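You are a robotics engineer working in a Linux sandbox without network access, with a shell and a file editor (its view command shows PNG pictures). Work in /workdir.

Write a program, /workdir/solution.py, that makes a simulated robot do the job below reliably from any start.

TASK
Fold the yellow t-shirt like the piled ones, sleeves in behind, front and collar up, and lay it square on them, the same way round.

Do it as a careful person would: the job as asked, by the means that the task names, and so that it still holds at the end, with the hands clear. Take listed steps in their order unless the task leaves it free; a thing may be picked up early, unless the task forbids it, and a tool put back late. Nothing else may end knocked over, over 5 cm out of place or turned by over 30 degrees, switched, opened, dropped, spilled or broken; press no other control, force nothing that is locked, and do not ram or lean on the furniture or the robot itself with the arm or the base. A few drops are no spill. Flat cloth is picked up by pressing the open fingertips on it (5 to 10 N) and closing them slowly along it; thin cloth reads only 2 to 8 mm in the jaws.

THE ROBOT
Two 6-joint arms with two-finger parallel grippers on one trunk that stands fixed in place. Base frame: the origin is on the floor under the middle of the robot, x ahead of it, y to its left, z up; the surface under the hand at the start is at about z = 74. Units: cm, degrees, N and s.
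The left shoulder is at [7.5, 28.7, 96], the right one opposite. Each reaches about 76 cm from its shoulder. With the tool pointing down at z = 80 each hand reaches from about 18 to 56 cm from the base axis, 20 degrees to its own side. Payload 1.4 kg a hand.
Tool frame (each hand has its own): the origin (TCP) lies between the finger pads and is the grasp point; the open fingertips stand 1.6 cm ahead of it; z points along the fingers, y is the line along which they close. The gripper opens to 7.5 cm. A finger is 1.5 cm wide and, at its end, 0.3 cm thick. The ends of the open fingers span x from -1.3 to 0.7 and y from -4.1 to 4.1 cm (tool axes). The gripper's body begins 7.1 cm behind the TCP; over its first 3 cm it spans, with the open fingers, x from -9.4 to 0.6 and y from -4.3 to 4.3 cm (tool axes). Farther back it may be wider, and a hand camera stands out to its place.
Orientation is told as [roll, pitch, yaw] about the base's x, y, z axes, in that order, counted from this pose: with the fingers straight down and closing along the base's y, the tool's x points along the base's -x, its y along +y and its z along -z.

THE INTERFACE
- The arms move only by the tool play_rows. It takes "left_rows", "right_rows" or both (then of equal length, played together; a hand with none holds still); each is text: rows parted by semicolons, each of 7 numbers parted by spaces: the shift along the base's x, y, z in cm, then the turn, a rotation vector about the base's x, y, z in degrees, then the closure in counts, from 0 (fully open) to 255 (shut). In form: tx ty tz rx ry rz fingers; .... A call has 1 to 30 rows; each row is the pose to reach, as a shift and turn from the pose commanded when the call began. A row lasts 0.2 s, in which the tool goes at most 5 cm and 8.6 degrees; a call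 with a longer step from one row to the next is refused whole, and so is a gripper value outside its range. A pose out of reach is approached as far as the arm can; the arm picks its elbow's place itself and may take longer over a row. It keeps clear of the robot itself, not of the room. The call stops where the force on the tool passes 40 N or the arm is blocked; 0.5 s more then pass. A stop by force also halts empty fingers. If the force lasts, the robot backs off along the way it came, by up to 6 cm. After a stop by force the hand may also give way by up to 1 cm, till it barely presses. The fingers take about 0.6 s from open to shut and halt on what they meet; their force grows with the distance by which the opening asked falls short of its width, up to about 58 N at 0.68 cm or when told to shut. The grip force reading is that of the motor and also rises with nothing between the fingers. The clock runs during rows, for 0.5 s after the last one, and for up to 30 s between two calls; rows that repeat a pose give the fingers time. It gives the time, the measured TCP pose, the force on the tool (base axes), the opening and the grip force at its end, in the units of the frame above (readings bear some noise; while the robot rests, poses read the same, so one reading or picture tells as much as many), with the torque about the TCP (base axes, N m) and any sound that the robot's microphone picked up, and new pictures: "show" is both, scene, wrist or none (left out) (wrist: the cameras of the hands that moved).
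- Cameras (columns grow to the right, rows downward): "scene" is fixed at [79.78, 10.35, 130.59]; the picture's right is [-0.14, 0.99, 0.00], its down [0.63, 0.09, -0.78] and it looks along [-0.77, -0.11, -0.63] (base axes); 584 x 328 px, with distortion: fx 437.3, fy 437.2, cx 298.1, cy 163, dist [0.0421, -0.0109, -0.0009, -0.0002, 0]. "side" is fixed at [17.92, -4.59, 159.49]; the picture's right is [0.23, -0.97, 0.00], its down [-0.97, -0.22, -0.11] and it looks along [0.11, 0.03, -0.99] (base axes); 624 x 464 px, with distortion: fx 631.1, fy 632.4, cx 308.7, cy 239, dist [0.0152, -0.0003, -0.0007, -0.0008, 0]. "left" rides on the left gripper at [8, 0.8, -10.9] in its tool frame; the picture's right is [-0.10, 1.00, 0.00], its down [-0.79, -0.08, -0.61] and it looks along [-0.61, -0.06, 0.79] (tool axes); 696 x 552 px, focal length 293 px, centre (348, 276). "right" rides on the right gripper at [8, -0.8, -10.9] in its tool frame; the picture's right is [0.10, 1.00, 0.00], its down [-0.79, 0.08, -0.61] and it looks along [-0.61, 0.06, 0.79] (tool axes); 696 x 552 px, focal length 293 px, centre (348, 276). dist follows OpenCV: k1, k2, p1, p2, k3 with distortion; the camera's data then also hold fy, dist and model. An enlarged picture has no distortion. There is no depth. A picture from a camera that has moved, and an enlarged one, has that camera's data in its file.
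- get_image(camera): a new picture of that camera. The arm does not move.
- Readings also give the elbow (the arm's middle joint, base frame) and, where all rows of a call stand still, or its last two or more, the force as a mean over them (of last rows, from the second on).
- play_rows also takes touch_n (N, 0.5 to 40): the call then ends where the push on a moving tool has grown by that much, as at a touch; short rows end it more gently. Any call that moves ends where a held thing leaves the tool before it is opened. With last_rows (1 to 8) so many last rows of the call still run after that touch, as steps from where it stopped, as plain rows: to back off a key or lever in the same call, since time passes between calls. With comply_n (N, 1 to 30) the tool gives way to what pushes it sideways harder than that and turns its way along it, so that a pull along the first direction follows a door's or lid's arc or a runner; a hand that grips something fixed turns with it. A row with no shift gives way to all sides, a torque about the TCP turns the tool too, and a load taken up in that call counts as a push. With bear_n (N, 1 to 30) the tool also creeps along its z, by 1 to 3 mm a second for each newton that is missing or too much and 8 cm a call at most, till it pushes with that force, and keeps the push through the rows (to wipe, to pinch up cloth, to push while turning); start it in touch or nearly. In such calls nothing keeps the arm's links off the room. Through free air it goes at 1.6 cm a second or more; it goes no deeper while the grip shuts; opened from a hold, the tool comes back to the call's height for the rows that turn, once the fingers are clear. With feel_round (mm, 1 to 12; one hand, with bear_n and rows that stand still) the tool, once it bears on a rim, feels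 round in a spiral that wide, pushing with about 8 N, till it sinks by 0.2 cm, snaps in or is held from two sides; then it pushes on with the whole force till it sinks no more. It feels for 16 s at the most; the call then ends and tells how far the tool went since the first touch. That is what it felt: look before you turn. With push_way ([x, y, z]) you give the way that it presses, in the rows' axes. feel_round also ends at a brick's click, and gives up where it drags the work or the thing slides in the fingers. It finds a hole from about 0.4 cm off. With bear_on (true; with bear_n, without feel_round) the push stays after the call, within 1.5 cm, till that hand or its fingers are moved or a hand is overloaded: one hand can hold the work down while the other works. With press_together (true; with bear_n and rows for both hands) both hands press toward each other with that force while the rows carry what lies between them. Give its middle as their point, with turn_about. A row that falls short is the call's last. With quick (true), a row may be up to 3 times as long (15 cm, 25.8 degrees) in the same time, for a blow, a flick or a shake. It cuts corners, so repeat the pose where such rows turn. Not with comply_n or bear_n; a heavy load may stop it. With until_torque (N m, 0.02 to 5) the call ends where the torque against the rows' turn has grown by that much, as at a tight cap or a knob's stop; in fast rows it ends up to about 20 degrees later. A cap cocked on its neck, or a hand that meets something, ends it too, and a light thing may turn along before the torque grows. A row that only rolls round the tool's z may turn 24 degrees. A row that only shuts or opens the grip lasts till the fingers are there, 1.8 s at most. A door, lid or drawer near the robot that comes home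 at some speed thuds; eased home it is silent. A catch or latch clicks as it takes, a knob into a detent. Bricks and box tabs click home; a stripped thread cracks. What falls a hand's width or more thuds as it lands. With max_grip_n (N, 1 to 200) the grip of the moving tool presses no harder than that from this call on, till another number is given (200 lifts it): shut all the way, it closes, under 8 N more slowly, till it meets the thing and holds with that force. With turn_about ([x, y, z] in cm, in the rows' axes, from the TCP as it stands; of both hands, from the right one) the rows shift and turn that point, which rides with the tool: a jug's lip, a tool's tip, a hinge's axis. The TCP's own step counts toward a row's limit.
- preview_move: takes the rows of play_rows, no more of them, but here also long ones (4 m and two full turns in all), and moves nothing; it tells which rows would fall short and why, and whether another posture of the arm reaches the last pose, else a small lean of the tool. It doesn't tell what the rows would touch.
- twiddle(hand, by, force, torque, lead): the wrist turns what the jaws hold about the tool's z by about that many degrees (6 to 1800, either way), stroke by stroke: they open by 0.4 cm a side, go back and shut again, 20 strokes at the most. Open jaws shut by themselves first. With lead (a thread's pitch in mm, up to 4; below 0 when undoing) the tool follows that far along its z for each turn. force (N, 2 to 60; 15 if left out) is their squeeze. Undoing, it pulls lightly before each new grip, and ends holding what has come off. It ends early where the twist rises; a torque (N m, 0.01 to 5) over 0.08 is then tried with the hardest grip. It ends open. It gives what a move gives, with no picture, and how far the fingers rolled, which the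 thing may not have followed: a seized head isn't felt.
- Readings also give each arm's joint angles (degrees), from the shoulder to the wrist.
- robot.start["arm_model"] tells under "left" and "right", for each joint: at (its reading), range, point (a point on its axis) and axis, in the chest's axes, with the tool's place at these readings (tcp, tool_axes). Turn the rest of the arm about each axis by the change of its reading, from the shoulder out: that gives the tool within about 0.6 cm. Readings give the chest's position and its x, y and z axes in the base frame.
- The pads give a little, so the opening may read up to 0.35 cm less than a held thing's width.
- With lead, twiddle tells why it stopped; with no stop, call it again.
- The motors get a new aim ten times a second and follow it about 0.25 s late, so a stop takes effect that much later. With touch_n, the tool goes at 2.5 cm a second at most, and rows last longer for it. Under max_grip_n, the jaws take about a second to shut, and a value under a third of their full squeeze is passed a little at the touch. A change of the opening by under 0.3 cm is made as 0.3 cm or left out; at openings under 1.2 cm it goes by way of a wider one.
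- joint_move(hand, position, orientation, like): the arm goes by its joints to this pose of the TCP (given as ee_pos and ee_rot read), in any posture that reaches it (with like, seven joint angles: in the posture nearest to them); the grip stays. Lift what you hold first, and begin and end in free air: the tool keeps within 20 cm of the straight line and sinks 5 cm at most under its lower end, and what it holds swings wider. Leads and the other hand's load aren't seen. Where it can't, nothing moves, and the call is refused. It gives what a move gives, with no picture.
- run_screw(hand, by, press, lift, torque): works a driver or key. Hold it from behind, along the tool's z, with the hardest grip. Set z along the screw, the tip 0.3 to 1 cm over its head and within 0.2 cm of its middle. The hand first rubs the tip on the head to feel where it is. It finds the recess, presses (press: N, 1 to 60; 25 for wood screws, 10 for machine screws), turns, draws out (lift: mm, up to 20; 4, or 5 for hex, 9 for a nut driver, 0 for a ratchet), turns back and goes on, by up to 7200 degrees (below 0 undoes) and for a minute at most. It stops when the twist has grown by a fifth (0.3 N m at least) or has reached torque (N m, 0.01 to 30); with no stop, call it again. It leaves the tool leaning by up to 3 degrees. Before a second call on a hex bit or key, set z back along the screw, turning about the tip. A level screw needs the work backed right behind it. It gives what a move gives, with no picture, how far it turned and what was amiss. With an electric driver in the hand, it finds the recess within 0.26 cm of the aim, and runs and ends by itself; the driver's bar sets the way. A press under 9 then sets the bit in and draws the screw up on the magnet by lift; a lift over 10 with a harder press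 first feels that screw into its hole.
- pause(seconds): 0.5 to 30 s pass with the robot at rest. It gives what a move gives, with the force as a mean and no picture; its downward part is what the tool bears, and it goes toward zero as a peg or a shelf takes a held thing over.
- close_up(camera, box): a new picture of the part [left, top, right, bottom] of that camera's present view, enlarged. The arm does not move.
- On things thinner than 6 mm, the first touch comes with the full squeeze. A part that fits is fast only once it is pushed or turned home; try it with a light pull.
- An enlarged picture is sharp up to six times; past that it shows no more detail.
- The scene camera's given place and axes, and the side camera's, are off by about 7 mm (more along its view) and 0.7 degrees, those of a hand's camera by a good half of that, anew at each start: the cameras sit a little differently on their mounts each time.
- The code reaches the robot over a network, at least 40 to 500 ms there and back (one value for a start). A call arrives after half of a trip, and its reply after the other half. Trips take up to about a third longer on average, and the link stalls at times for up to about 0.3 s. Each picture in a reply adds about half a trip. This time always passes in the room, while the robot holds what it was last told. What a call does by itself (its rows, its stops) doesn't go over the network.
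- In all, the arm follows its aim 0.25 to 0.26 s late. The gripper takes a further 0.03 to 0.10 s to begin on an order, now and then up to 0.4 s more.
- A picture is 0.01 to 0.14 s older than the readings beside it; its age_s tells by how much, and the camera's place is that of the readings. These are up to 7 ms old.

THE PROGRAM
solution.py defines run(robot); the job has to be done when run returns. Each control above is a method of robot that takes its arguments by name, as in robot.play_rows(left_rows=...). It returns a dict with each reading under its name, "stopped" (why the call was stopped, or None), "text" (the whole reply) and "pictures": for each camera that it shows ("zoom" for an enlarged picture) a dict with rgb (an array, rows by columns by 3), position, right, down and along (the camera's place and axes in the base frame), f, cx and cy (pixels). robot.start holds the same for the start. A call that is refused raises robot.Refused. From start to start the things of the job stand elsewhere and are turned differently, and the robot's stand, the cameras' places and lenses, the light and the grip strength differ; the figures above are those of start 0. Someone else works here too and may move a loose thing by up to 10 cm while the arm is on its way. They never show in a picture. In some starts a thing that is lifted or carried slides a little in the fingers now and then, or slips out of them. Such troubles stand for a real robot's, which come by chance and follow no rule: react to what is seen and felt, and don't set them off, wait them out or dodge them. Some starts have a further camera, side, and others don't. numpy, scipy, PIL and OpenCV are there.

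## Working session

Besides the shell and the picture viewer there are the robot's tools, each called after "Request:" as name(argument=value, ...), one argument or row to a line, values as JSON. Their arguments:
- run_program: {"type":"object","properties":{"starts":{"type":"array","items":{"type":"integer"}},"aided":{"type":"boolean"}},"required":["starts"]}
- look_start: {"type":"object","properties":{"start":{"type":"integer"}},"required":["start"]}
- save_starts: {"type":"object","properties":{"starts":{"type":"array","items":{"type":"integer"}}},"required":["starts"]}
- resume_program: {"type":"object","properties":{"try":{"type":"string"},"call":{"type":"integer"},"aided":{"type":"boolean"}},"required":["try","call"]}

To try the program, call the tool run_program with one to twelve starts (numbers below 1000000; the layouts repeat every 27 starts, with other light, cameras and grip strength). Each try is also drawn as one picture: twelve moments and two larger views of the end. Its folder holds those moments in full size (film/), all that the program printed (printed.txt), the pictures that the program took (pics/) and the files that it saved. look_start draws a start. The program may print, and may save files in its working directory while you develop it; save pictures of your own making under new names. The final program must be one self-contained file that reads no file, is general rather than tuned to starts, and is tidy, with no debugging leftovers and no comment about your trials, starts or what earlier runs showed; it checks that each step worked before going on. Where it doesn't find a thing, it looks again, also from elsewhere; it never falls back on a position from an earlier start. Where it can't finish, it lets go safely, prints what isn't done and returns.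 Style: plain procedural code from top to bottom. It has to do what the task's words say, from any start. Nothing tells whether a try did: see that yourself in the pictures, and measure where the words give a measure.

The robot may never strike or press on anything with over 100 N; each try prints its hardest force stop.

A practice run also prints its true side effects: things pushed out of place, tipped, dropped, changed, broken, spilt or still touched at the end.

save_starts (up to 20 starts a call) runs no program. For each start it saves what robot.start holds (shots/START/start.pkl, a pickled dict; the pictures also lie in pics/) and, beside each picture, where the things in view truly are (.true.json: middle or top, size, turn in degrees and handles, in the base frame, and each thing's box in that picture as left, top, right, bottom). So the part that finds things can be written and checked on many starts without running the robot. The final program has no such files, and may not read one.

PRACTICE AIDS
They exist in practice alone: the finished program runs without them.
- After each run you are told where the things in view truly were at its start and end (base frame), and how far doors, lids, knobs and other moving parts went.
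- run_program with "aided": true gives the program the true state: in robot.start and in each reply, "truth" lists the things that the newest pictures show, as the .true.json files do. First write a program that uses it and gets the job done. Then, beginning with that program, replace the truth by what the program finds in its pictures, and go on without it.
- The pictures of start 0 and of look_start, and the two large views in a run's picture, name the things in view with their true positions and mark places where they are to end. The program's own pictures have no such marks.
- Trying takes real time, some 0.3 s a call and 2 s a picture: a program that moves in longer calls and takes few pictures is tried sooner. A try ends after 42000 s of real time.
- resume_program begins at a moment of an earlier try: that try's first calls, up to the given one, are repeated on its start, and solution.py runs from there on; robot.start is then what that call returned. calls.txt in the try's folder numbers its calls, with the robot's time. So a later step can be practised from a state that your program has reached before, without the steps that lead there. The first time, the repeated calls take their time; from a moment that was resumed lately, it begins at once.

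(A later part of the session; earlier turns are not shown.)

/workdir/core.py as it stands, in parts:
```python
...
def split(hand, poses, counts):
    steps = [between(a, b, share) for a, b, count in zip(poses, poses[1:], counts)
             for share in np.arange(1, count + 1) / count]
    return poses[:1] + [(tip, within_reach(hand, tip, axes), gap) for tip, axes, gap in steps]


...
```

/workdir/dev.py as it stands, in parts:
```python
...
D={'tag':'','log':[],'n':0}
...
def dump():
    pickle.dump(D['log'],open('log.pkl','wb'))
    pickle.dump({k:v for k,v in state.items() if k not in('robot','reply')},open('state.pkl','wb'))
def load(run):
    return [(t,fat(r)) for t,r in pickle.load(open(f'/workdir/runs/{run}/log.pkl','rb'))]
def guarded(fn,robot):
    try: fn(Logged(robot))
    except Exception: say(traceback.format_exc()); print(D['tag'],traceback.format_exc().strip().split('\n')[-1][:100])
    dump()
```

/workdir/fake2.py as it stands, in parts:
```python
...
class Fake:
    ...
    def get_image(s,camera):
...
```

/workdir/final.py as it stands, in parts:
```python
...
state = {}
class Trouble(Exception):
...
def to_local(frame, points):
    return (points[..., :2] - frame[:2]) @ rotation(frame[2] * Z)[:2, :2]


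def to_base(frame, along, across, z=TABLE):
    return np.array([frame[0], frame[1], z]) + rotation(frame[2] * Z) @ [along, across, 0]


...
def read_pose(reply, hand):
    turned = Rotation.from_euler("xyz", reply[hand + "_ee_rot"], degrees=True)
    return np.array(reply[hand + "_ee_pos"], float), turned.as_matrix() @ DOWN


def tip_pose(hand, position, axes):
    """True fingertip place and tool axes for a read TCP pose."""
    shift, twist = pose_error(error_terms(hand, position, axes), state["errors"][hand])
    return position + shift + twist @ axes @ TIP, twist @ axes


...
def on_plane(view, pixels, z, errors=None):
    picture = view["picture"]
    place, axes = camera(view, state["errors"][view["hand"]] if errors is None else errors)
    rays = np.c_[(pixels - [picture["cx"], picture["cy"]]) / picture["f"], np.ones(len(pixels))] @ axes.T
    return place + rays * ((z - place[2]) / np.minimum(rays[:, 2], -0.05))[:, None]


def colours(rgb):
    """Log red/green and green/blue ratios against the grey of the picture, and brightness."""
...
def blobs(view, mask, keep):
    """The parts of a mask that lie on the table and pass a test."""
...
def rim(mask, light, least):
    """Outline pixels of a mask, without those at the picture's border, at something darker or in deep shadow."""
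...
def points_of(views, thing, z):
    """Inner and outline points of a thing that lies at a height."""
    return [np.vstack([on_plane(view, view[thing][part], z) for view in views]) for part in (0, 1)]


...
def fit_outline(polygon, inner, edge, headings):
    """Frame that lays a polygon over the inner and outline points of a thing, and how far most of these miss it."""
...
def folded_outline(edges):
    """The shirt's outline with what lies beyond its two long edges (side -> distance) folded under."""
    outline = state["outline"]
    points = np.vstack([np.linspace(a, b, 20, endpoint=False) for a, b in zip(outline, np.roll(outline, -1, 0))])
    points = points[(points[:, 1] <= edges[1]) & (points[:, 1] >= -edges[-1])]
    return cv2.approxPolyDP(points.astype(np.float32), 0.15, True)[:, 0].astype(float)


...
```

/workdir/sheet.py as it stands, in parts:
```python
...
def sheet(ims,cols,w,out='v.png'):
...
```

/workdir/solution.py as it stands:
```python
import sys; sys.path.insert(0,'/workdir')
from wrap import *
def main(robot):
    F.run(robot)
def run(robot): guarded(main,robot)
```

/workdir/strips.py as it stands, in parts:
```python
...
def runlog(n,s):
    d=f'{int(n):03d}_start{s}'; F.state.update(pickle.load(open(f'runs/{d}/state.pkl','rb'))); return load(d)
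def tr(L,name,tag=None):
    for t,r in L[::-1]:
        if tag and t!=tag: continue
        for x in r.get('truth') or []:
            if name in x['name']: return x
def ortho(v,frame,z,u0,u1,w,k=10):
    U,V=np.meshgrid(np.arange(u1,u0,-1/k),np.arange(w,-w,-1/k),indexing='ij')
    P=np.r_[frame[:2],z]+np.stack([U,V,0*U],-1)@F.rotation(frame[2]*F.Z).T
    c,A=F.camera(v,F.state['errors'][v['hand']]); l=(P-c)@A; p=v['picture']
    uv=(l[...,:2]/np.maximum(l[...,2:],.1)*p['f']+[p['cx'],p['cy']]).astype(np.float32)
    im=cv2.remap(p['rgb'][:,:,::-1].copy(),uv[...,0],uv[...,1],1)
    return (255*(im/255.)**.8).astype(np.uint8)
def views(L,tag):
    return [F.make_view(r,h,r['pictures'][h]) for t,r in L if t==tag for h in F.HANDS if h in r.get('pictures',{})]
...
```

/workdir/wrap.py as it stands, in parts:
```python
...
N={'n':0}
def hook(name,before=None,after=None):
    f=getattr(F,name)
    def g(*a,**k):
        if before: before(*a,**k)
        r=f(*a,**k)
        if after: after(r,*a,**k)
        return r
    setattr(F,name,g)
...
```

View /workdir/v.png

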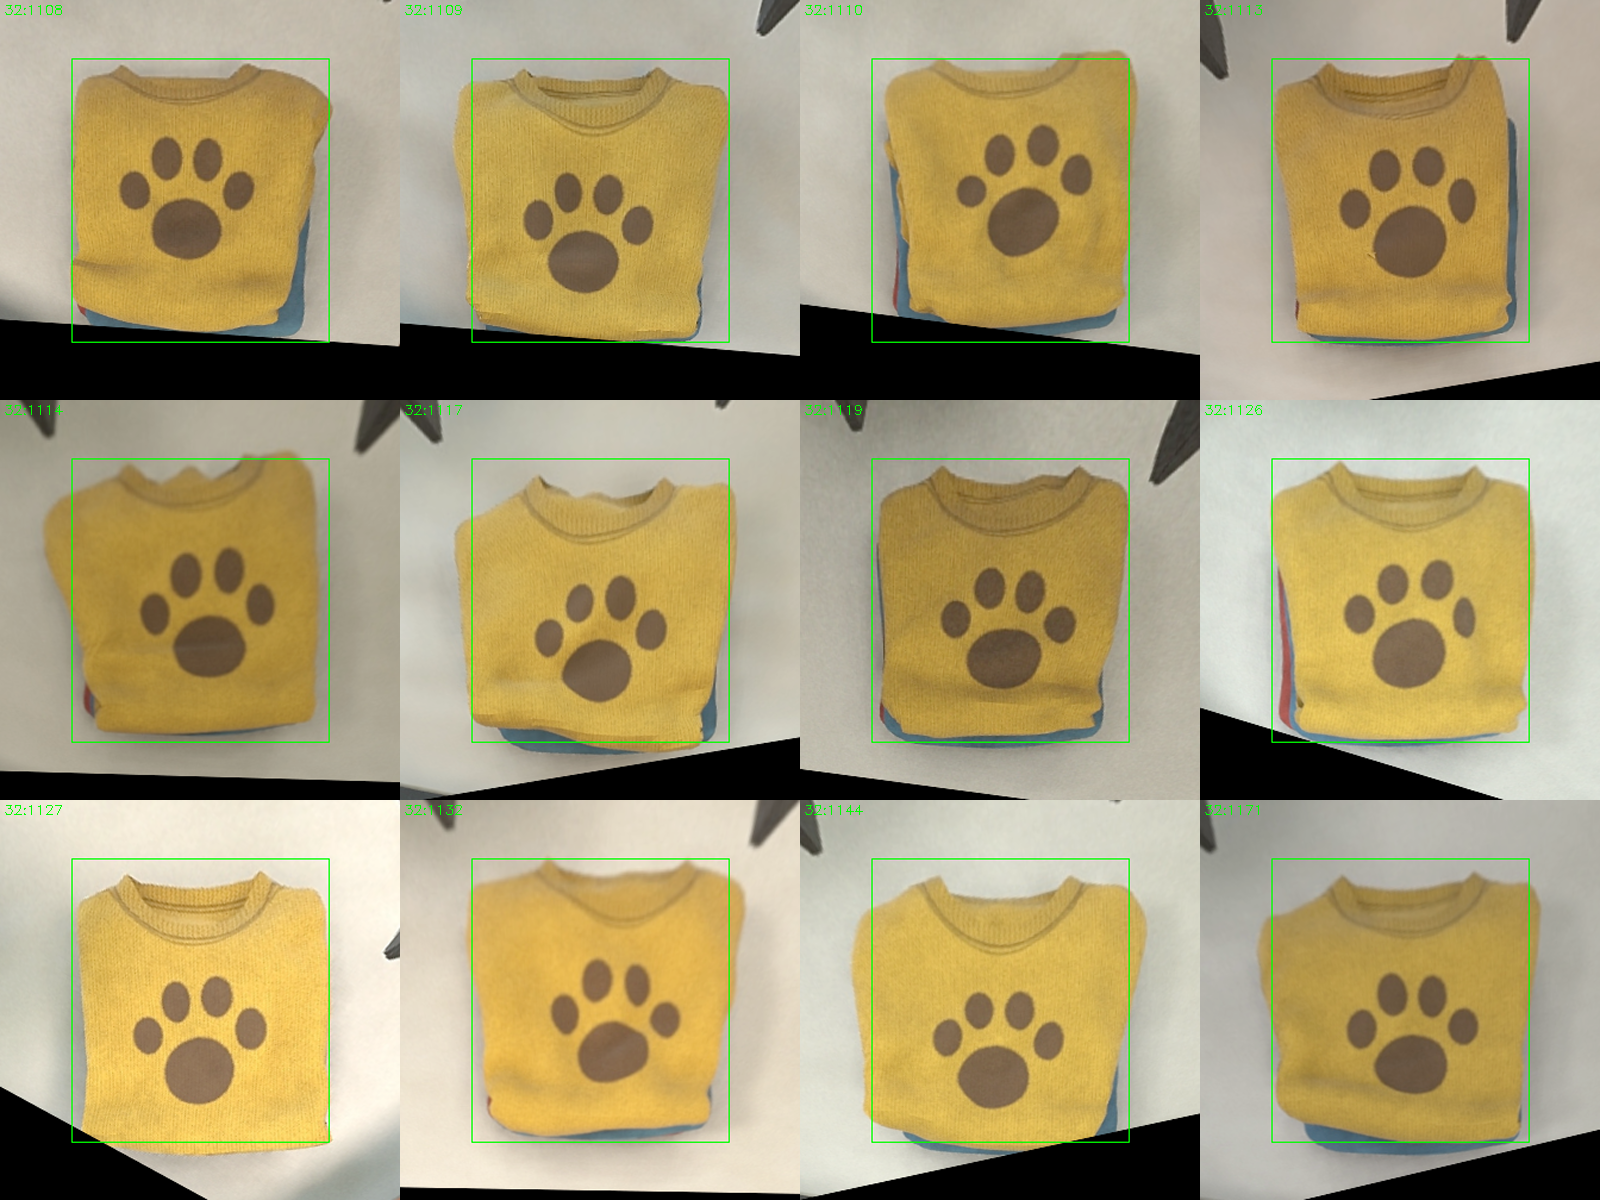

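View /workdir/v2.png

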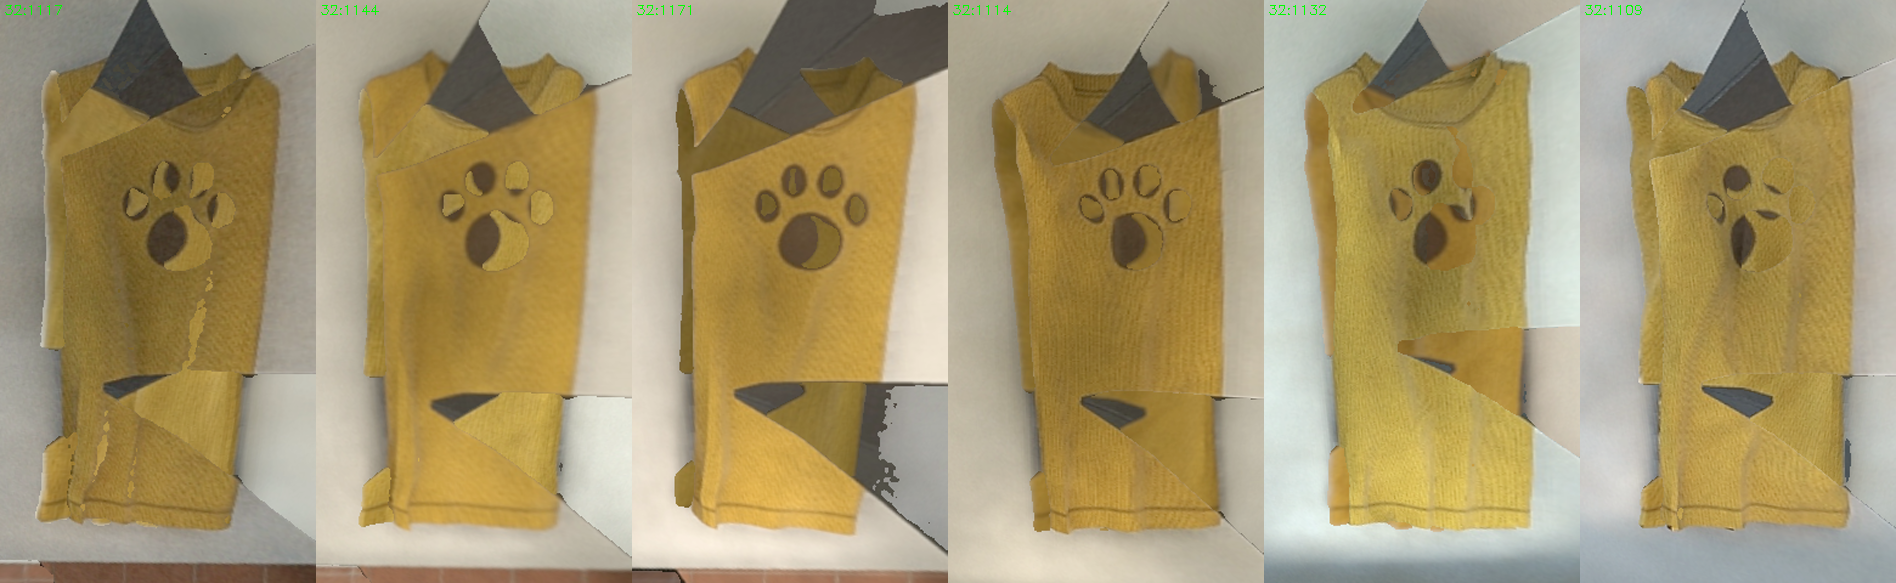

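```bash
cd /workdir; cat > edg.py <<'E'
import sys,re,glob
from strips import *
np.set_printoptions(precision=1,suppress=True,linewidth=220,formatter={'float':lambda x:f'{x:5.1f}'})
def rawrim(v):
    red,yellow,light=F.colours(v['picture']['rgb'])
    m=(yellow>0.38)&(red<0.62*yellow)&(red>-0.05)
    m=F.blobs(v,m,lambda b:np.median(yellow[b])>0.55 and np.median(red[b])<0.4*np.median(yellow[b]))
    return F.rim(m,light,0.45)
def prof(vs,f,z,us):
    out=[]
    E=[(F.to_local(f,F.on_plane(v,rawrim(v),z)),F.to_local(f,v['picture']['position'])[1]) for v in vs]
    for sg in(1,-1):
        row=[]
        for u in us:
            c=[(-sg*cam,np.percentile(sg*e[m,1],70)) for e,cam in E for m in [(abs(e[:,0]-u)<1.3)&(sg*e[:,1]>3)] if m.sum()>3]
            row.append(min(c)[1] if c else np.nan)
        out.append(row)
    return np.array(out)
R=[]
for n in sys.argv[1:]:
    for d in sorted(glob.glob(f'runs/{int(n):03d}_start*')):
        s=d.split('start')[1]
        L=runlog(n,s); T=open(d+'/trace.txt').read(); B=tr(L,'blue','after3')
        if not B: continue
        fs=[np.array(x.split(),float) for x in re.findall(r'located \[(.*?)\]',T)]
        f0=fs[-3] if len(fs)>2 else np.array(re.findall(r'frame \[(.*?)\]',T)[0].split(),float)
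        f1,f2=fs[-2:]; f=np.r_[B['centre'][:2],B['yaw']+90]
        a1=prof(views(L,'after1')[-2:],f1,74.6,(2.5,19,33.5)); a2=prof(views(L,'after2')[-2:],f2,74.6,(2.5,19,33.5)); b=prof(views(L,'after3')[-2:],f,79.3,(-6.5,-3,1,5.5))
        # tips at the pinches, in the frame before the fold
        G={}
        for tag,fr in (('pinch1',f0),('pinch2',f1)):
            for h in F.HANDS:
                P=next(r for t,r in L if t==tag and r[h+'_grasp_force']>15)
                tip,A=F.tip_pose(h,*F.read_pose(P,h)); e=F.Rotation.from_matrix(A@F.DOWN).as_euler('ZXY',degrees=True)
                G[tag[-1]+h[0]]=np.r_[F.to_local(fr,tip),e[0]-fr[2],e[1:],tip[2],P[h+'_finger_gap']]
        R.append(dict(run=n,s=int(s),f0=f0,f1=f1,f2=f2,a1=a1,a2=a2,b=b,G=G))
pickle.dump(R,open('edg.pkl','wb'))
E
python3 edg.py 28 30 31 32; cat > edg2.py <<'E'
import pickle,numpy as np,final as F
np.set_printoptions(precision=1,suppress=True,linewidth=220,formatter={'float':lambda x:f'{x:5.1f}'})
R=pickle.load(open('edg.pkl','rb'))
for r in sorted(R,key=lambda r:r['s']%27):
    G=r['G']; far1=max(('1l','1r'),key=lambda k:G[k][0]); far2=max(('2l','2r'),key=lambda k:G[k][0])
    print(f"{r['run']}:{r['s']%27:2d}",r['f0'],'R1',r['a1'][1],'W2',r['a2'].sum(0),'fin',r['b'].sum(0)[[0,3]],far1,G[far1][[0,1,4]],far2,G[far2][[0,1,4]])
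E
python3 edg2.py
```

```text
28: 0 [ 20.1   4.3   1.6] R1 [  6.9   7.4   7.6] W2 [ 14.7  15.2  15.5] fin [ 15.8  18.2] 1r [ 34.1  -7.9 -18.6] 2l [ 34.1   8.7 -12.0]
32: 1 [ 19.1   4.1  -4.3] R1 [  6.5   6.9   7.3] W2 [ 13.9  13.9  14.1] fin [ 14.6  17.6] 1r [ 33.8  -8.0  -8.0] 2l [ 34.1   8.9 -13.5]
28: 2 [ 20.2   0.9   1.8] R1 [  6.7   7.7   8.3] W2 [ 14.6  14.6  15.2] fin [ 15.5  17.4] 1r [ 33.9  -7.9  -9.9] 2l [ 33.9   8.8 -12.3]
32: 2 [ 20.1   1.1   1.4] R1 [  6.4   7.8   8.5] W2 [ 14.9  14.9  15.5] fin [ 15.7  18.9] 1r [ 33.9  -7.9 -10.1] 2l [ 34.1   8.9 -13.4]
28: 3 [ 18.5  -1.3   3.4] R1 [  6.2   7.1   7.5] W2 [ 13.4  14.3  15.3] fin [ 14.7  17.3] 1r [ 34.1  -8.0 -11.1] 2l [ 34.1   8.9 -11.2]
32: 3 [ 18.4  -1.4   3.5] R1 [  6.8   7.2   5.3] W2 [ 14.9  14.7  16.1] fin [ 14.9  17.5] 1r [ 33.9  -8.0 -11.1] 2l [ 33.9   8.8  -9.7]
30: 4 [ 25.9   8.0   8.2] R1 [  7.7   7.9   6.4] W2 [ 15.8  14.3  15.0] fin [ 15.9  17.9] 1l [ 34.8  -9.2 -34.7] 2l [ 34.7   8.7 -28.9]
31: 4 [ 25.7   8.0   8.0] R1 [  7.9   8.0   7.3] W2 [ 15.5  15.7  15.9] fin [ 16.4  17.1] 1l [ 34.8  -9.1 -34.6] 2l [ 34.4   8.7 -23.1]
30: 6 [ 17.3   3.1  -2.2] R1 [  6.6   6.9   7.1] W2 [ 13.3  14.6  14.9] fin [ 15.1  17.8] 1r [ 33.8  -8.1  -6.4] 2l [ 33.9   8.9  -5.9]
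31: 6 [ 17.3   3.0  -1.6] R1 [  6.0   6.4   6.1] W2 [ 14.1  13.7  13.7] fin [ 15.7  15.4] 1r [ 33.9  -8.1  -6.9] 2l [ 34.0   8.8  -7.8]
32: 6 [ 17.3   3.0  -1.6] R1 [  7.2   6.9   6.4] W2 [ 13.3  14.2  14.7] fin [ 14.4  16.3] 1r [ 33.8  -7.9  -6.6] 2l [ 33.9   9.0  -7.1]
32: 7 [ 26.2  -0.4   3.3] R1 [  6.6   7.2   7.3] W2 [ 13.9  14.7  15.1] fin [ 15.6  19.0] 1r [ 34.6  -8.0 -28.0] 2l [ 34.7   8.7 -32.6]
28: 8 [ 20.7  -0.0  -5.4] R1 [  6.2   6.8   7.0] W2 [ 13.3  14.1  11.8] fin [ 14.9  17.0] 1r [ 33.9  -8.0  -7.3] 2l [ 34.1   8.7 -18.0]
30: 8 [ 20.8  -0.1  -5.3] R1 [  6.5   6.9   7.0] W2 [ 13.5  14.6  12.5] fin [ 15.4  19.1] 1r [ 33.9  -8.2  -7.9] 2l [ 34.4   8.6 -18.9]
31: 8 [ 20.9   0.0  -5.6] R1 [  6.5   7.2   7.3] W2 [ 14.1  14.8  15.7] fin [ 15.4  17.1] 1r [ 33.9  -8.1  -7.8] 2l [ 34.2   8.9 -19.2]
28: 9 [ 19.3   7.1   1.6] R1 [  6.1   7.0   7.4] W2 [ 13.3  12.9  14.4] fin [ 13.7  15.4] 1r [ 34.3  -7.8 -20.7] 2l [ 33.9   8.8 -10.6]
30:10 [ 22.9  -0.9   0.2] R1 [  8.0   7.7   7.9] W2 [ 15.0  15.2  16.7] fin [ 16.9  19.8] 1r [ 34.2  -8.2 -18.2] 2l [ 34.4   8.6 -20.7]
31:10 [ 22.8  -0.8  -0.3] R1 [  8.3   8.0   7.6] W2 [ 14.2  15.5  16.5] fin [ 16.8  22.0] 1r [ 34.2  -7.8 -18.1] 2l [ 31.6   9.7 -14.4]
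32:10 [ 22.8  -0.8   0.0] R1 [  7.1   7.2   7.6] W2 [ 13.8  15.4  17.1] fin [ 17.1  20.1] 1r [ 34.2  -8.0 -17.2] 2l [ 34.0   8.7 -19.1]
32:10 [ 22.7  -0.9   0.4] R1 [  7.2   7.3   7.5] W2 [ 13.9  15.2  17.0] fin [ 17.1  20.5] 1r [ 34.2  -8.0 -17.4] 2l [ 34.1   8.7 -18.6]
32:10 [ 22.8  -0.6  -0.1] R1 [  6.7   7.3   7.3] W2 [ 12.9  15.4  16.9] fin [ 16.6  19.6] 1r [ 34.1  -8.1 -17.8] 2l [ 34.4   8.7 -19.4]
30:11 [ 21.0  -4.0   6.1] R1 [  6.1   6.8   7.0] W2 [ 14.0  12.9  14.6] fin [ 14.3  16.4] 1r [ 34.1  -8.0 -14.5] 2l [ 34.3   8.8 -18.4]
31:11 [ 20.9  -4.0   6.1] R1 [  6.0   7.0   7.2] W2 [ 13.8  14.3  15.2] fin [ 15.2  16.7] 1r [ 34.1  -8.1 -14.4] 2l [ 34.2   8.8 -17.5]
32:12 [ 24.5   2.2  -0.9] R1 [  6.4   7.1   7.2] W2 [ 14.5  13.0  14.0] fin [ 15.0  17.4] 1r [ 34.5  -7.7 -21.3] 2l [ 34.7   8.6 -26.5]
28:13 [ 20.3   4.6   0.5] R1 [  6.2   6.8   7.0] W2 [ 13.5  13.3  14.5] fin [ 14.8  15.5] 1r [ 34.3  -7.8 -18.8] 2l [ 34.0   8.7 -13.5]
30:13 [ 20.7   4.6  -0.2] R1 [  7.1   7.6   7.4] W2 [ 13.5  13.9  14.4] fin [ 14.5  16.8] 1r [ 34.1  -8.0 -18.7] 2l [ 34.0   9.0 -13.5]
31:13 [ 20.4   4.6  -0.0] R1 [  7.4   7.3   7.3] W2 [ 15.2  15.2  14.7] fin [ 15.8  17.0] 1r [ 34.3  -7.8 -19.2] 2l [ 34.1   8.8 -12.6]
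30:14 [ 20.6  -1.2  13.8] R1 [  6.2   6.9   8.4] W2 [ 14.3  14.1  12.3] fin [ 14.4  17.4] 1r [ 34.5  -7.9 -20.4] 2l [ 33.9   8.9  -6.2]
31:15 [ 20.7  -6.0   0.1] R1 [  6.3   6.7   7.2] W2 [ 15.8  14.6  14.2] fin [ 14.8  16.2] 1r [ 34.0  -8.0  -9.8] 2r [ 34.4   9.6 -18.8]
28:16 [ 19.0   9.0   2.5] R1 [  7.5   7.9   7.4] W2 [ 14.7  14.9  14.9] fin [ 15.0  15.9] 1l [ 34.1  -8.8 -15.7] 2l [ 34.1   8.8  -9.2]
31:16 [ 19.3   8.9   3.0] R1 [  7.4   7.8   7.0] W2 [ 14.0  14.5  14.5] fin [ 14.8  15.3] 1l [ 34.3  -9.0 -16.5] 2l [ 34.1   8.9  -8.6]
30:17 [ 23.0   7.0  -5.8] R1 [  6.6   7.2   7.1] W2 [ 13.7  13.4  14.2] fin [ 14.5  16.4] 1r [ 34.2  -7.8 -18.8] 2l [ 34.4   8.6 -22.8]
28:18 [ 22.6   5.4   2.5] R1 [  6.8   7.4   7.7] W2 [ 14.0  14.9  15.1] fin [ 15.4  19.0] 1r [ 34.5  -7.7 -22.6] 2l [ 34.4   8.5 -24.0]
28:19 [ 21.3   5.3  13.1] R1 [  8.0   8.2   4.7] W2 [ 14.7  15.4  15.7] fin [ 16.4  18.1] 1l [ 34.4  -9.1 -23.1] 2l [ 34.2   8.6 -13.4]
30:19 [ 21.3   5.5  12.9] R1 [  8.0   8.2   4.7] W2 [ 15.1  15.3  15.7] fin [ 17.0  19.2] 1l [ 34.3  -9.1 -23.5] 2l [ 34.0   8.7 -15.1]
31:19 [ 21.3   5.4  13.3] R1 [  8.2   8.1   4.7] W2 [ 14.2  13.9  15.4] fin [ 15.7  17.2] 1l [ 34.4  -9.1 -23.6] 2l [ 34.0   8.7 -14.1]
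32:19 [ 21.2   5.5  12.8] R1 [  7.9   8.1   4.5] W2 [ 14.5  15.3  12.7] fin [ 16.3  18.6] 1l [ 34.3  -9.2 -23.4] 2l [ 34.0   8.6 -14.4]
28:20 [ 21.5  12.1   7.0] R1 [  7.4   7.7   6.8] W2 [ 15.2  14.7  14.7] fin [ 16.1  15.8] 1l [ 34.3  -8.9 -17.5] 2l [ 34.0   8.6 -11.4]
30:20 [ 21.5  12.1   7.0] R1 [  7.6   7.8   4.9] W2 [ 16.0  15.9  15.7] fin [ 17.4  16.6] 1l [ 34.2  -8.8 -17.6] 2l [ 34.2   8.9 -11.1]
31:20 [ 21.5  11.9   7.4] R1 [  7.4   7.9   6.2] W2 [ 14.9  14.9  15.1] fin [ 15.2  16.2] 1l [ 34.2  -8.9 -17.5] 2l [ 34.0   8.7 -11.1]
32:20 [ 21.3  12.2   6.2] R1 [  7.4   7.8   5.3] W2 [ 14.6  16.1  15.4] fin [ 17.0  17.2] 1l [ 34.0  -8.9 -17.6] 2l [ 33.9   8.8 -10.2]
30:21 [ 21.4  -6.0  13.6] R1 [  7.3   7.7   6.4] W2 [ 14.7  15.6  16.2] fin [ 15.8  18.1] 1l [ 34.8  -9.6 -44.2] 2l [ 33.9   8.5 -12.9]
31:21 [ 21.4  -6.0  13.6] R1 [  6.8   6.9   4.9] W2 [ 14.1  15.4  14.7] fin [ 15.7  17.3] 1l [ 34.9  -9.6 -44.7] 2l [ 34.0   8.5 -16.6]
30:23 [ 23.9   6.3   4.8] R1 [  7.0   7.0   6.2] W2 [ 13.7  13.8  14.1] fin [ 13.9  17.8] 1l [ 34.6  -9.0 -33.1] 2l [ 34.5   8.8 -25.8]
28:24 [ 22.0   1.8   7.9] R1 [  7.5   7.6   7.1] W2 [ 14.2  14.3  15.4] fin [ 15.6  17.8] 1l [ 34.7  -9.1 -37.3] 2l [ 34.0   8.8 -19.3]
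31:24 [ 22.0   1.8   7.9] R1 [  6.4   7.1   7.4] W2 [ 14.5  14.6  15.6] fin [ 14.9  17.8] 1r [ 34.5  -7.9 -22.9] 2l [ 34.2   8.8 -17.2]
32:25 [ 23.0   2.7  -1.7] R1 [  6.9   7.7   7.6] W2 [ 14.3  15.5  15.6] fin [ 15.7  19.3] 1r [ 34.2  -8.0 -18.2] 2l [ 34.5   8.6 -27.1]
28:26 [ 19.8  -3.8   2.4] R1 [  6.2   6.8   6.9] W2 [ 13.7  13.1  14.6] fin [ 14.5  18.4] 1r [ 33.9  -7.9  -8.7] 2l [ 34.0   8.7 -16.3]
```

```bash
cd /workdir; cat > hov.py <<'E'
import sys,re,glob
from strips import *
np.set_printoptions(precision=1,suppress=True,linewidth=220,formatter={'float':lambda x:f'{x:5.1f}'})
ims=[]
for a in sys.argv[1:]:
  n,_,ss=a.partition(':')
  for s in (ss.split(',') if ss else [d.split('start')[1] for d in sorted(glob.glob(f'runs/{int(n):03d}_start*'))]):
    L=runlog(n,s); T=open(f'runs/{int(n):03d}_start{s}/trace.txt').read()
    ls=re.findall(r'located \[(.*?)\] \[(.*?)\]',T); fs=[np.array(x[0].split(),float) for x in ls]
    f0=fs[-3] if len(fs)>2 else np.array(re.findall(r'frame \[(.*?)\]',T)[0].split(),float)
    out=[]
    for tag,f,e in (('hover1',f0,{-1:30,1:30}),('hover2',fs[-2],{-1:-float(ls[-2][1].split(',')[0]),1:30})):
        v=views(L,tag)[-1]; P=F.folded_outline(e)
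        inner,edge=F.points_of([v],'shirt',F.CLOTH)
        near=np.linalg.norm(edge-v['picture']['position'],axis=1)<34
        g,m=F.fit_outline(P,inner[np.linalg.norm(inner-v['picture']['position'],axis=1)<34],edge[near],[f[2]])
        side=-1 if tag=='hover1' else 1
        tip=F.tip_pose(v['hand'],v['position'],v['axes'])[0]; u=F.to_local(f,tip)[0]; u=34 if u>19 else 2.8
        out.append((v['hand'][0],u,F.to_local(f,F.to_base(g,u,side*8.5))-[u,side*8.5],round(m,2)))
        im=ortho(v,f,F.CLOTH,-4,44,26,8); q=np.c_[(26-P[:,1])*8,(44-P[:,0])*8].astype(np.int32); cv2.polylines(im,[q],True,(0,255,0),1); ims.append((im,f'{n}:{s} {tag}'))
    print(f'{n}:{int(s)%27:2d}',*out, F.state['errors']['left'][:6])
sheet.sheet(ims[:12],4,420)
E
python3 hov.py 32:1117,1144,1114,1119,1109,1132 32:1171,1108,1110,1113,1126,1127 31
```

```text
32:10 ('r', 34, array([  0.5,  -0.4]), np.float64(0.19)) ('l', 34, array([ 15.6, -12.9]), np.float64(7.69)) [  0.4   0.9   0.4   6.4   1.0  -1.9]
32:10 ('r', 34, array([  0.4,  -0.2]), np.float64(0.2)) ('l', 34, array([ 14.8, -13.5]), np.float64(7.57)) [  0.4   1.2   0.2   6.7   1.0  -1.8]
32: 7 ('r', 34, array([  0.4,  -0.7]), np.float64(0.25)) ('l', 34, array([  1.0,  -1.3]), np.float64(2.5)) [ -0.5  -0.6  -0.5  -3.7  -1.6  -3.1]
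32:12 ('r', 34, array([  0.6,  -0.3]), np.float64(0.23)) ('l', 34, array([ 13.3, -13.7]), np.float64(7.47)) [ -0.2  -0.3  -0.1  -0.0  -0.4  -0.3]
32: 2 ('r', 34, array([  0.5,   0.5]), np.float64(0.22)) ('l', 34, array([  0.2,   0.0]), np.float64(1.62)) [  0.2   0.0   0.6   2.0   0.8  -2.0]
32:25 ('r', 34, array([  0.1,  -0.5]), np.float64(0.19)) ('l', 34, array([  0.8,  -1.0]), np.float64(1.48)) [ -0.4  -0.6  -0.1  -6.0   0.2   0.2]
32:10 ('r', 34, array([  0.5,  -0.4]), np.float64(0.21)) ('l', 34, array([  0.4,  -1.1]), np.float64(2.3)) [  0.4   1.1   0.3   6.7   1.1  -1.9]
32: 1 ('r', 34, array([  0.5,  -0.0]), np.float64(0.19)) ('l', 34, array([  0.4,   0.0]), np.float64(1.6)) [ -0.0   0.0   0.1  -0.3   0.8   1.5]
32: 3 ('r', 34, array([  0.5,  -0.7]), np.float64(0.22)) ('l', 34, array([  0.3,  -0.4]), np.float64(1.49)) [ -0.1  -0.2  -0.1  -0.5  -1.8   0.4]
32: 6 ('r', 34, array([  0.6,  -0.9]), np.float64(0.24)) ('l', 34, array([  0.1,  -0.6]), np.float64(1.22)) [ -0.1   0.1   0.1   2.8  -1.2   0.9]
32:19 ('r', 2.8, array([-14.3,   2.5]), np.float64(4.92)) ('l', 34, array([  0.4,  -0.1]), np.float64(0.96)) [ -0.0  -0.2  -0.0  -1.1  -0.8  -0.5]
32:20 ('r', 2.8, array([-13.8,   2.3]), np.float64(5.19)) ('l', 34, array([  0.3,   0.1]), np.float64(1.18)) [ -0.2  -0.0  -0.1   1.0  -0.9   4.8]
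31:21 ('r', 2.8, array([ -1.1,  25.1]), np.float64(4.26)) ('l', 34, array([ 14.1, -14.2]), np.float64(8.02)) [  0.0  -0.3   0.2   3.4  -1.2  -1.5]
31: 4 ('r', 2.8, array([  0.2,   0.4]), np.float64(0.13)) ('l', 34, array([ 15.8, -12.1]), np.float64(7.99)) [ -0.0   0.1  -0.2  -0.5   0.6  -4.9]
31: 6 ('r', 34, array([  0.5,  -0.8]), np.float64(0.22)) ('l', 34, array([  2.3,  -9.5]), np.float64(3.17)) [  0.0  -0.2   0.2   2.7  -0.9   1.3]
31: 8 ('r', 34, array([  0.2,  -0.2]), np.float64(0.26)) ('l', 34, array([ 14.9, -13.7]), np.float64(7.62)) [  0.3  -0.2   0.3   4.5  -0.1  -0.6]
31:10 ('r', 34, array([  0.1,  -0.0]), np.float64(0.16)) ('l', 34, array([  3.0,  -1.7]), np.float64(4.02)) [  0.3   2.1   0.0   6.1   1.4  -1.2]
31:11 ('r', 34, array([  0.9,  -0.8]), np.float64(0.3)) ('l', 34, array([  0.1,  -0.8]), np.float64(1.03)) [  0.0  -0.2  -0.1   0.2  -1.0  -5.0]
31:13 ('r', 34, array([ -2.9,  -7.9]), np.float64(0.98)) ('l', 34, array([  1.0,  -0.4]), np.float64(1.35)) [  0.1   0.2   0.1   1.5   1.9   2.0]
31:15 ('r', 34, array([ 10.3,  -5.8]), np.float64(10.39)) ('l', 2.8, array([-17.3,   0.6]), np.float64(1.14)) [ -0.4  -0.3   0.0   1.2  -2.5  -0.0]
31:16 ('r', 2.8, array([-15.5,   0.5]), np.float64(0.79)) ('l', 34, array([  0.9,  -0.5]), np.float64(1.09)) [  0.1  -0.1   0.2   2.7  -0.2   0.9]
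31:19 ('r', 2.8, array([-15.6,   1.9]), np.float64(4.51)) ('l', 34, array([ 15.1, -12.9]), np.float64(8.17)) [ -0.1  -0.3   0.2  -1.2  -0.9  -1.1]
31:20 ('r', 2.8, array([-15.2,   2.8]), np.float64(5.93)) ('l', 34, array([  2.8, -10.6]), np.float64(2.82)) [ -0.1  -0.3   0.0   1.1  -1.0   3.7]
31:24 ('r', 34, array([ -3.2,  -8.1]), np.float64(0.86)) ('l', 34, array([ 13.4, -14.0]), np.float64(7.69)) [  0.1  -0.4   0.0  -0.9   2.0   1.2]
```

View /workdir/v.png

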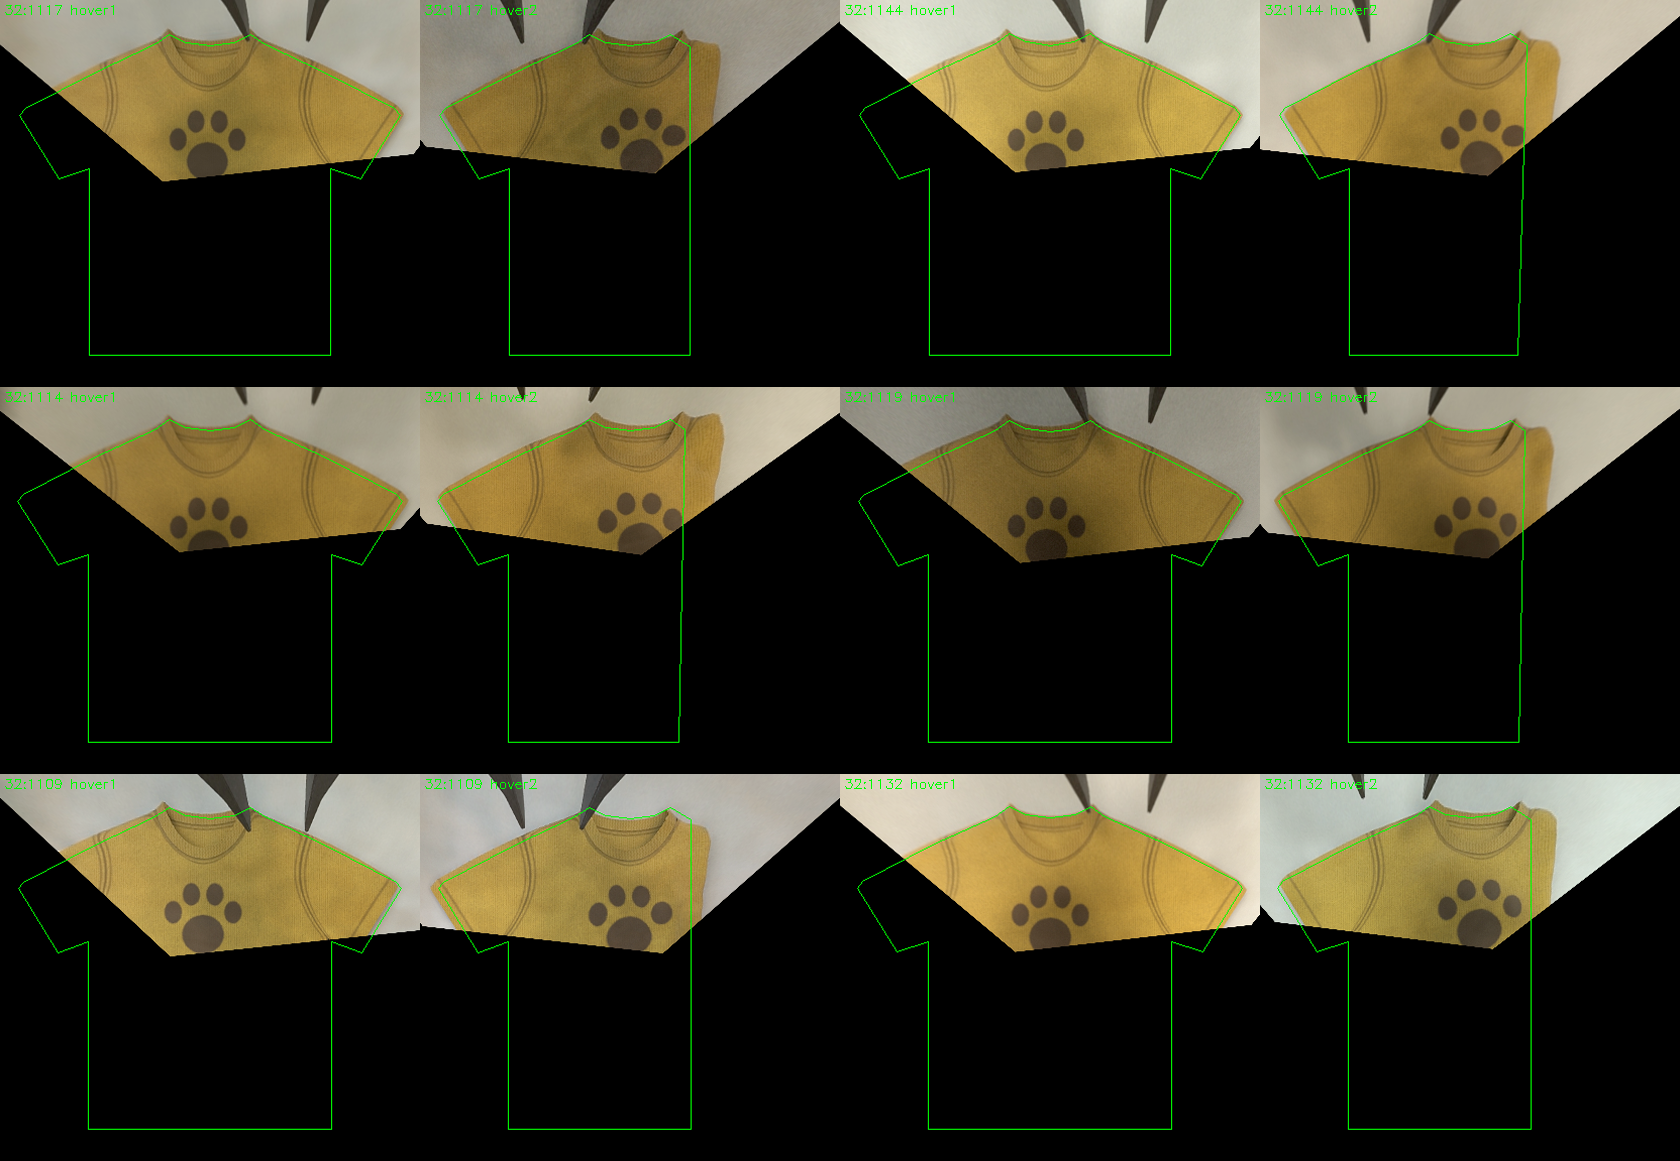

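```bash
cd /workdir; cat > exp33.py <<'E'
import sys; sys.path.insert(0,'/workdir')
from wrap import *
def shot(t,hands):
    old=D['tag']; tag(t+str(N['n']))
    for c in list(hands)+['scene']: F.state['robot'].get_image(camera=c)
    tag(old)
hook('bear_down',None,lambda r,plan,*a:shot('down',plan))
hook('pinch',None,lambda r,g,hs,*a:shot('shut',hs))
hook('follow',None,lambda r,*a:shot('fol',F.HANDS))
hook('pinch_in_turn',None,lambda r,*a:shot('both',F.HANDS))
def stop(*a): raise F.Trouble('enough')
F.find_pile=stop
F.put_back=lambda:None
def main(robot):
    F.run(robot)
def run(robot): guarded(main,robot)
E
cp exp33.py solution.py; nproc
```

```text
2
```

Request:
run_program(
  starts=[1144,1119,1114,1132],
  aided=true,
)

```text
start 1144: the program ran to its end; ended at 148 s after 108 calls; force stops 0; side effects: none; picture: runs/033_start1144/film.png
truly, at the start (base frame, cm): yellow t-shirt middle [53.3, 0.3, 74.2], its own corners (two of the hem, then the upper outer ends) [[32.7, 15.2, 74.2], [32.9, -14.9, 74.2], [63.5, -22.6, 74.3], [63.2, 23.4, 74.3]], the middle of its top edge [71.3, 0.4, 74.2], 100% lying open; folded blue t-shirt middle [36.1, -40.7, 77.0], turned -90.0 degrees; folded red t-shirt middle [36.6, -40.2, 75.0], turned -93.0 degrees; washing basket middle [56.8, 44.8, 77.5], turned -90.0 degrees
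truly, at the end (base frame, cm): yellow t-shirt middle [45.3, -4.0, 74.8], its own corners (two of the hem, then the upper outer ends) [[26.2, -3.2, 74.2], [25.5, -4.9, 74.2], [55.6, 0.5, 74.1], [57.1, -6.7, 74.5]], the middle of its top edge [62.5, -5.2, 74.2], 50% lying open; folded blue t-shirt middle [36.1, -40.7, 77.0], turned -90.0 degrees; folded red t-shirt middle [36.6, -40.2, 75.0], turned -93.0 degrees; washing basket middle [56.8, 44.8, 77.5], turned -90.0 degrees
Not done: enough.

start 1119: the program ran to its end; ended at 141 s after 93 calls; force stops 0; side effects: none; picture: runs/033_start1119/film.png
truly, at the start (base frame, cm): yellow t-shirt middle [45.2, 1.9, 74.2], its own corners (two of the hem, then the upper outer ends) [[24.9, 17.3, 74.2], [24.5, -12.8, 74.2], [54.9, -21.3, 74.3], [55.6, 24.7, 74.3]], the middle of its top edge [63.2, 1.6, 74.2], 100% lying open; folded blue t-shirt middle [43.2, -41.2, 77.0], turned -60.0 degrees; folded red t-shirt middle [43.2, -40.6, 75.0], turned -62.0 degrees; washing basket middle [56.8, 44.8, 77.5], turned -90.0 degrees
truly, at the end (base frame, cm): yellow t-shirt middle [46.6, -1.7, 74.8], its own corners (two of the hem, then the upper outer ends) [[26.6, 0.1, 74.2], [26.5, -3.6, 74.2], [57.5, 5.2, 74.1], [57.5, -5.7, 74.5]], the middle of its top edge [63.8, -1.9, 74.2], 46% lying open; folded blue t-shirt middle [43.2, -41.2, 77.0], turned -60.0 degrees; folded red t-shirt middle [43.2, -40.6, 75.0], turned -62.0 degrees; washing basket middle [56.8, 44.8, 77.5], turned -90.0 degrees
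Not done: enough.

start 1114: the program ran to its end; ended at 98 s after 93 calls; force stops 0; side effects: none; picture: runs/033_start1114/film.png
truly, at the start (base frame, cm): yellow t-shirt middle [46.0, 0.3, 74.2], its own corners (two of the hem, then the upper outer ends) [[24.8, 14.4, 74.2], [26.2, -15.7, 74.2], [57.1, -22.2, 74.3], [55.0, 23.8, 74.3]], the middle of its top edge [64.0, 1.2, 74.2], 100% lying open; folded blue t-shirt middle [40.0, -42.8, 77.0], turned -81.0 degrees; folded red t-shirt middle [40.5, -41.8, 75.0], turned -83.0 degrees
truly, at the end (base frame, cm): yellow t-shirt middle [47.5, -3.0, 74.7], its own corners (two of the hem, then the upper outer ends) [[27.8, -3.9, 74.2], [27.8, -5.8, 74.2], [57.8, 3.5, 74.1], [58.5, -6.0, 74.5]], the middle of its top edge [64.6, -1.8, 74.2], 49% lying open; folded blue t-shirt middle [40.0, -42.8, 77.0], turned -81.0 degrees; folded red t-shirt middle [40.5, -41.8, 75.0], turned -83.0 degrees; washing basket middle [56.8, 39.8, 77.5], turned -90.0 degrees
Not done: enough.

start 1132: the program ran to its end; ended at 100 s after 93 calls; force stops 0; side effects: none; picture: runs/033_start1132/film.png
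truly, at the start (base frame, cm): yellow t-shirt middle [42.8, 1.7, 74.2], its own corners (two of the hem, then the upper outer ends) [[22.8, 17.4, 74.2], [21.8, -12.7, 74.2], [52.1, -21.6, 74.3], [53.6, 24.4, 74.3]], the middle of its top edge [60.8, 1.1, 74.2], 100% lying open; folded blue t-shirt middle [44.1, -41.9, 77.0], turned -95.0 degrees; folded red t-shirt middle [44.6, -41.4, 75.0], turned -98.0 degrees
truly, at the end (base frame, cm): yellow t-shirt middle [43.5, -1.9, 74.8], its own corners (two of the hem, then the upper outer ends) [[23.4, 0.2, 74.2], [23.5, -3.5, 74.1], [54.7, -6.2, 75.2], [53.8, -5.7, 75.0]], the middle of its top edge [60.9, -2.4, 74.2], 49% lying open; folded blue t-shirt middle [44.1, -41.9, 77.0], turned -95.0 degrees; folded red t-shirt middle [44.6, -41.4, 75.0], turned -98.0 degrees; washing basket middle [51.8, 44.8, 77.5], turned -90.0 degrees
Not done: enough.
```

```bash
cd /workdir; cat > pv.py <<'E'
import sys,re,glob
from strips import *
ims=[]
n=sys.argv[1]; k=sys.argv[3]; h=sys.argv[4]
for s in sys.argv[2].split(','):
    L=runlog(n,s); T=open(f'runs/{int(n):03d}_start{s}/trace.txt').read()
    ls=re.findall(r'located \[(.*?)\] \[(.*?)\]',T); fs=[np.array(x[0].split(),float) for x in ls]
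    f0=fs[-3] if len(fs)>2 else np.array(re.findall(r'frame \[(.*?)\]',T)[0].split(),float)
    f=f0 if k=='1' else fs[-2]; P=F.state['outline']
    for t in('down','shut','both'):
        v=[v for v in views(L,t+k) if v['hand'][0]==h][0]
        tip,A=F.tip_pose(v['hand'],v['position'],v['axes']); u,w=F.to_local(f,tip)
        g=np.r_[F.to_base(f,34 if u>19 else 2.8,8.5 if k=='2' else -8.5)[:2],f[2]]
        im=ortho(v,g,F.CLOTH,-10,8,12,20); q=F.to_local(g,np.array([F.to_base(f,*p) for p in P])); q=np.c_[(12-q[:,1])*20,(8-q[:,0])*20].astype(np.int32); cv2.polylines(im,[q],True,(0,255,0),1)
        a,b=F.to_local(g,tip); cv2.circle(im,(int((12-b)*20),int((8-a)*20)),3,(0,0,255),-1)
        ims.append((im,f'{s} {t}{k} {u:.1f} {w:.1f}'))
sheet.sheet(ims,3,520)
E
python3 pv.py 33 1144,1119,1114,1132 2 l
```

```text
(no output)
```

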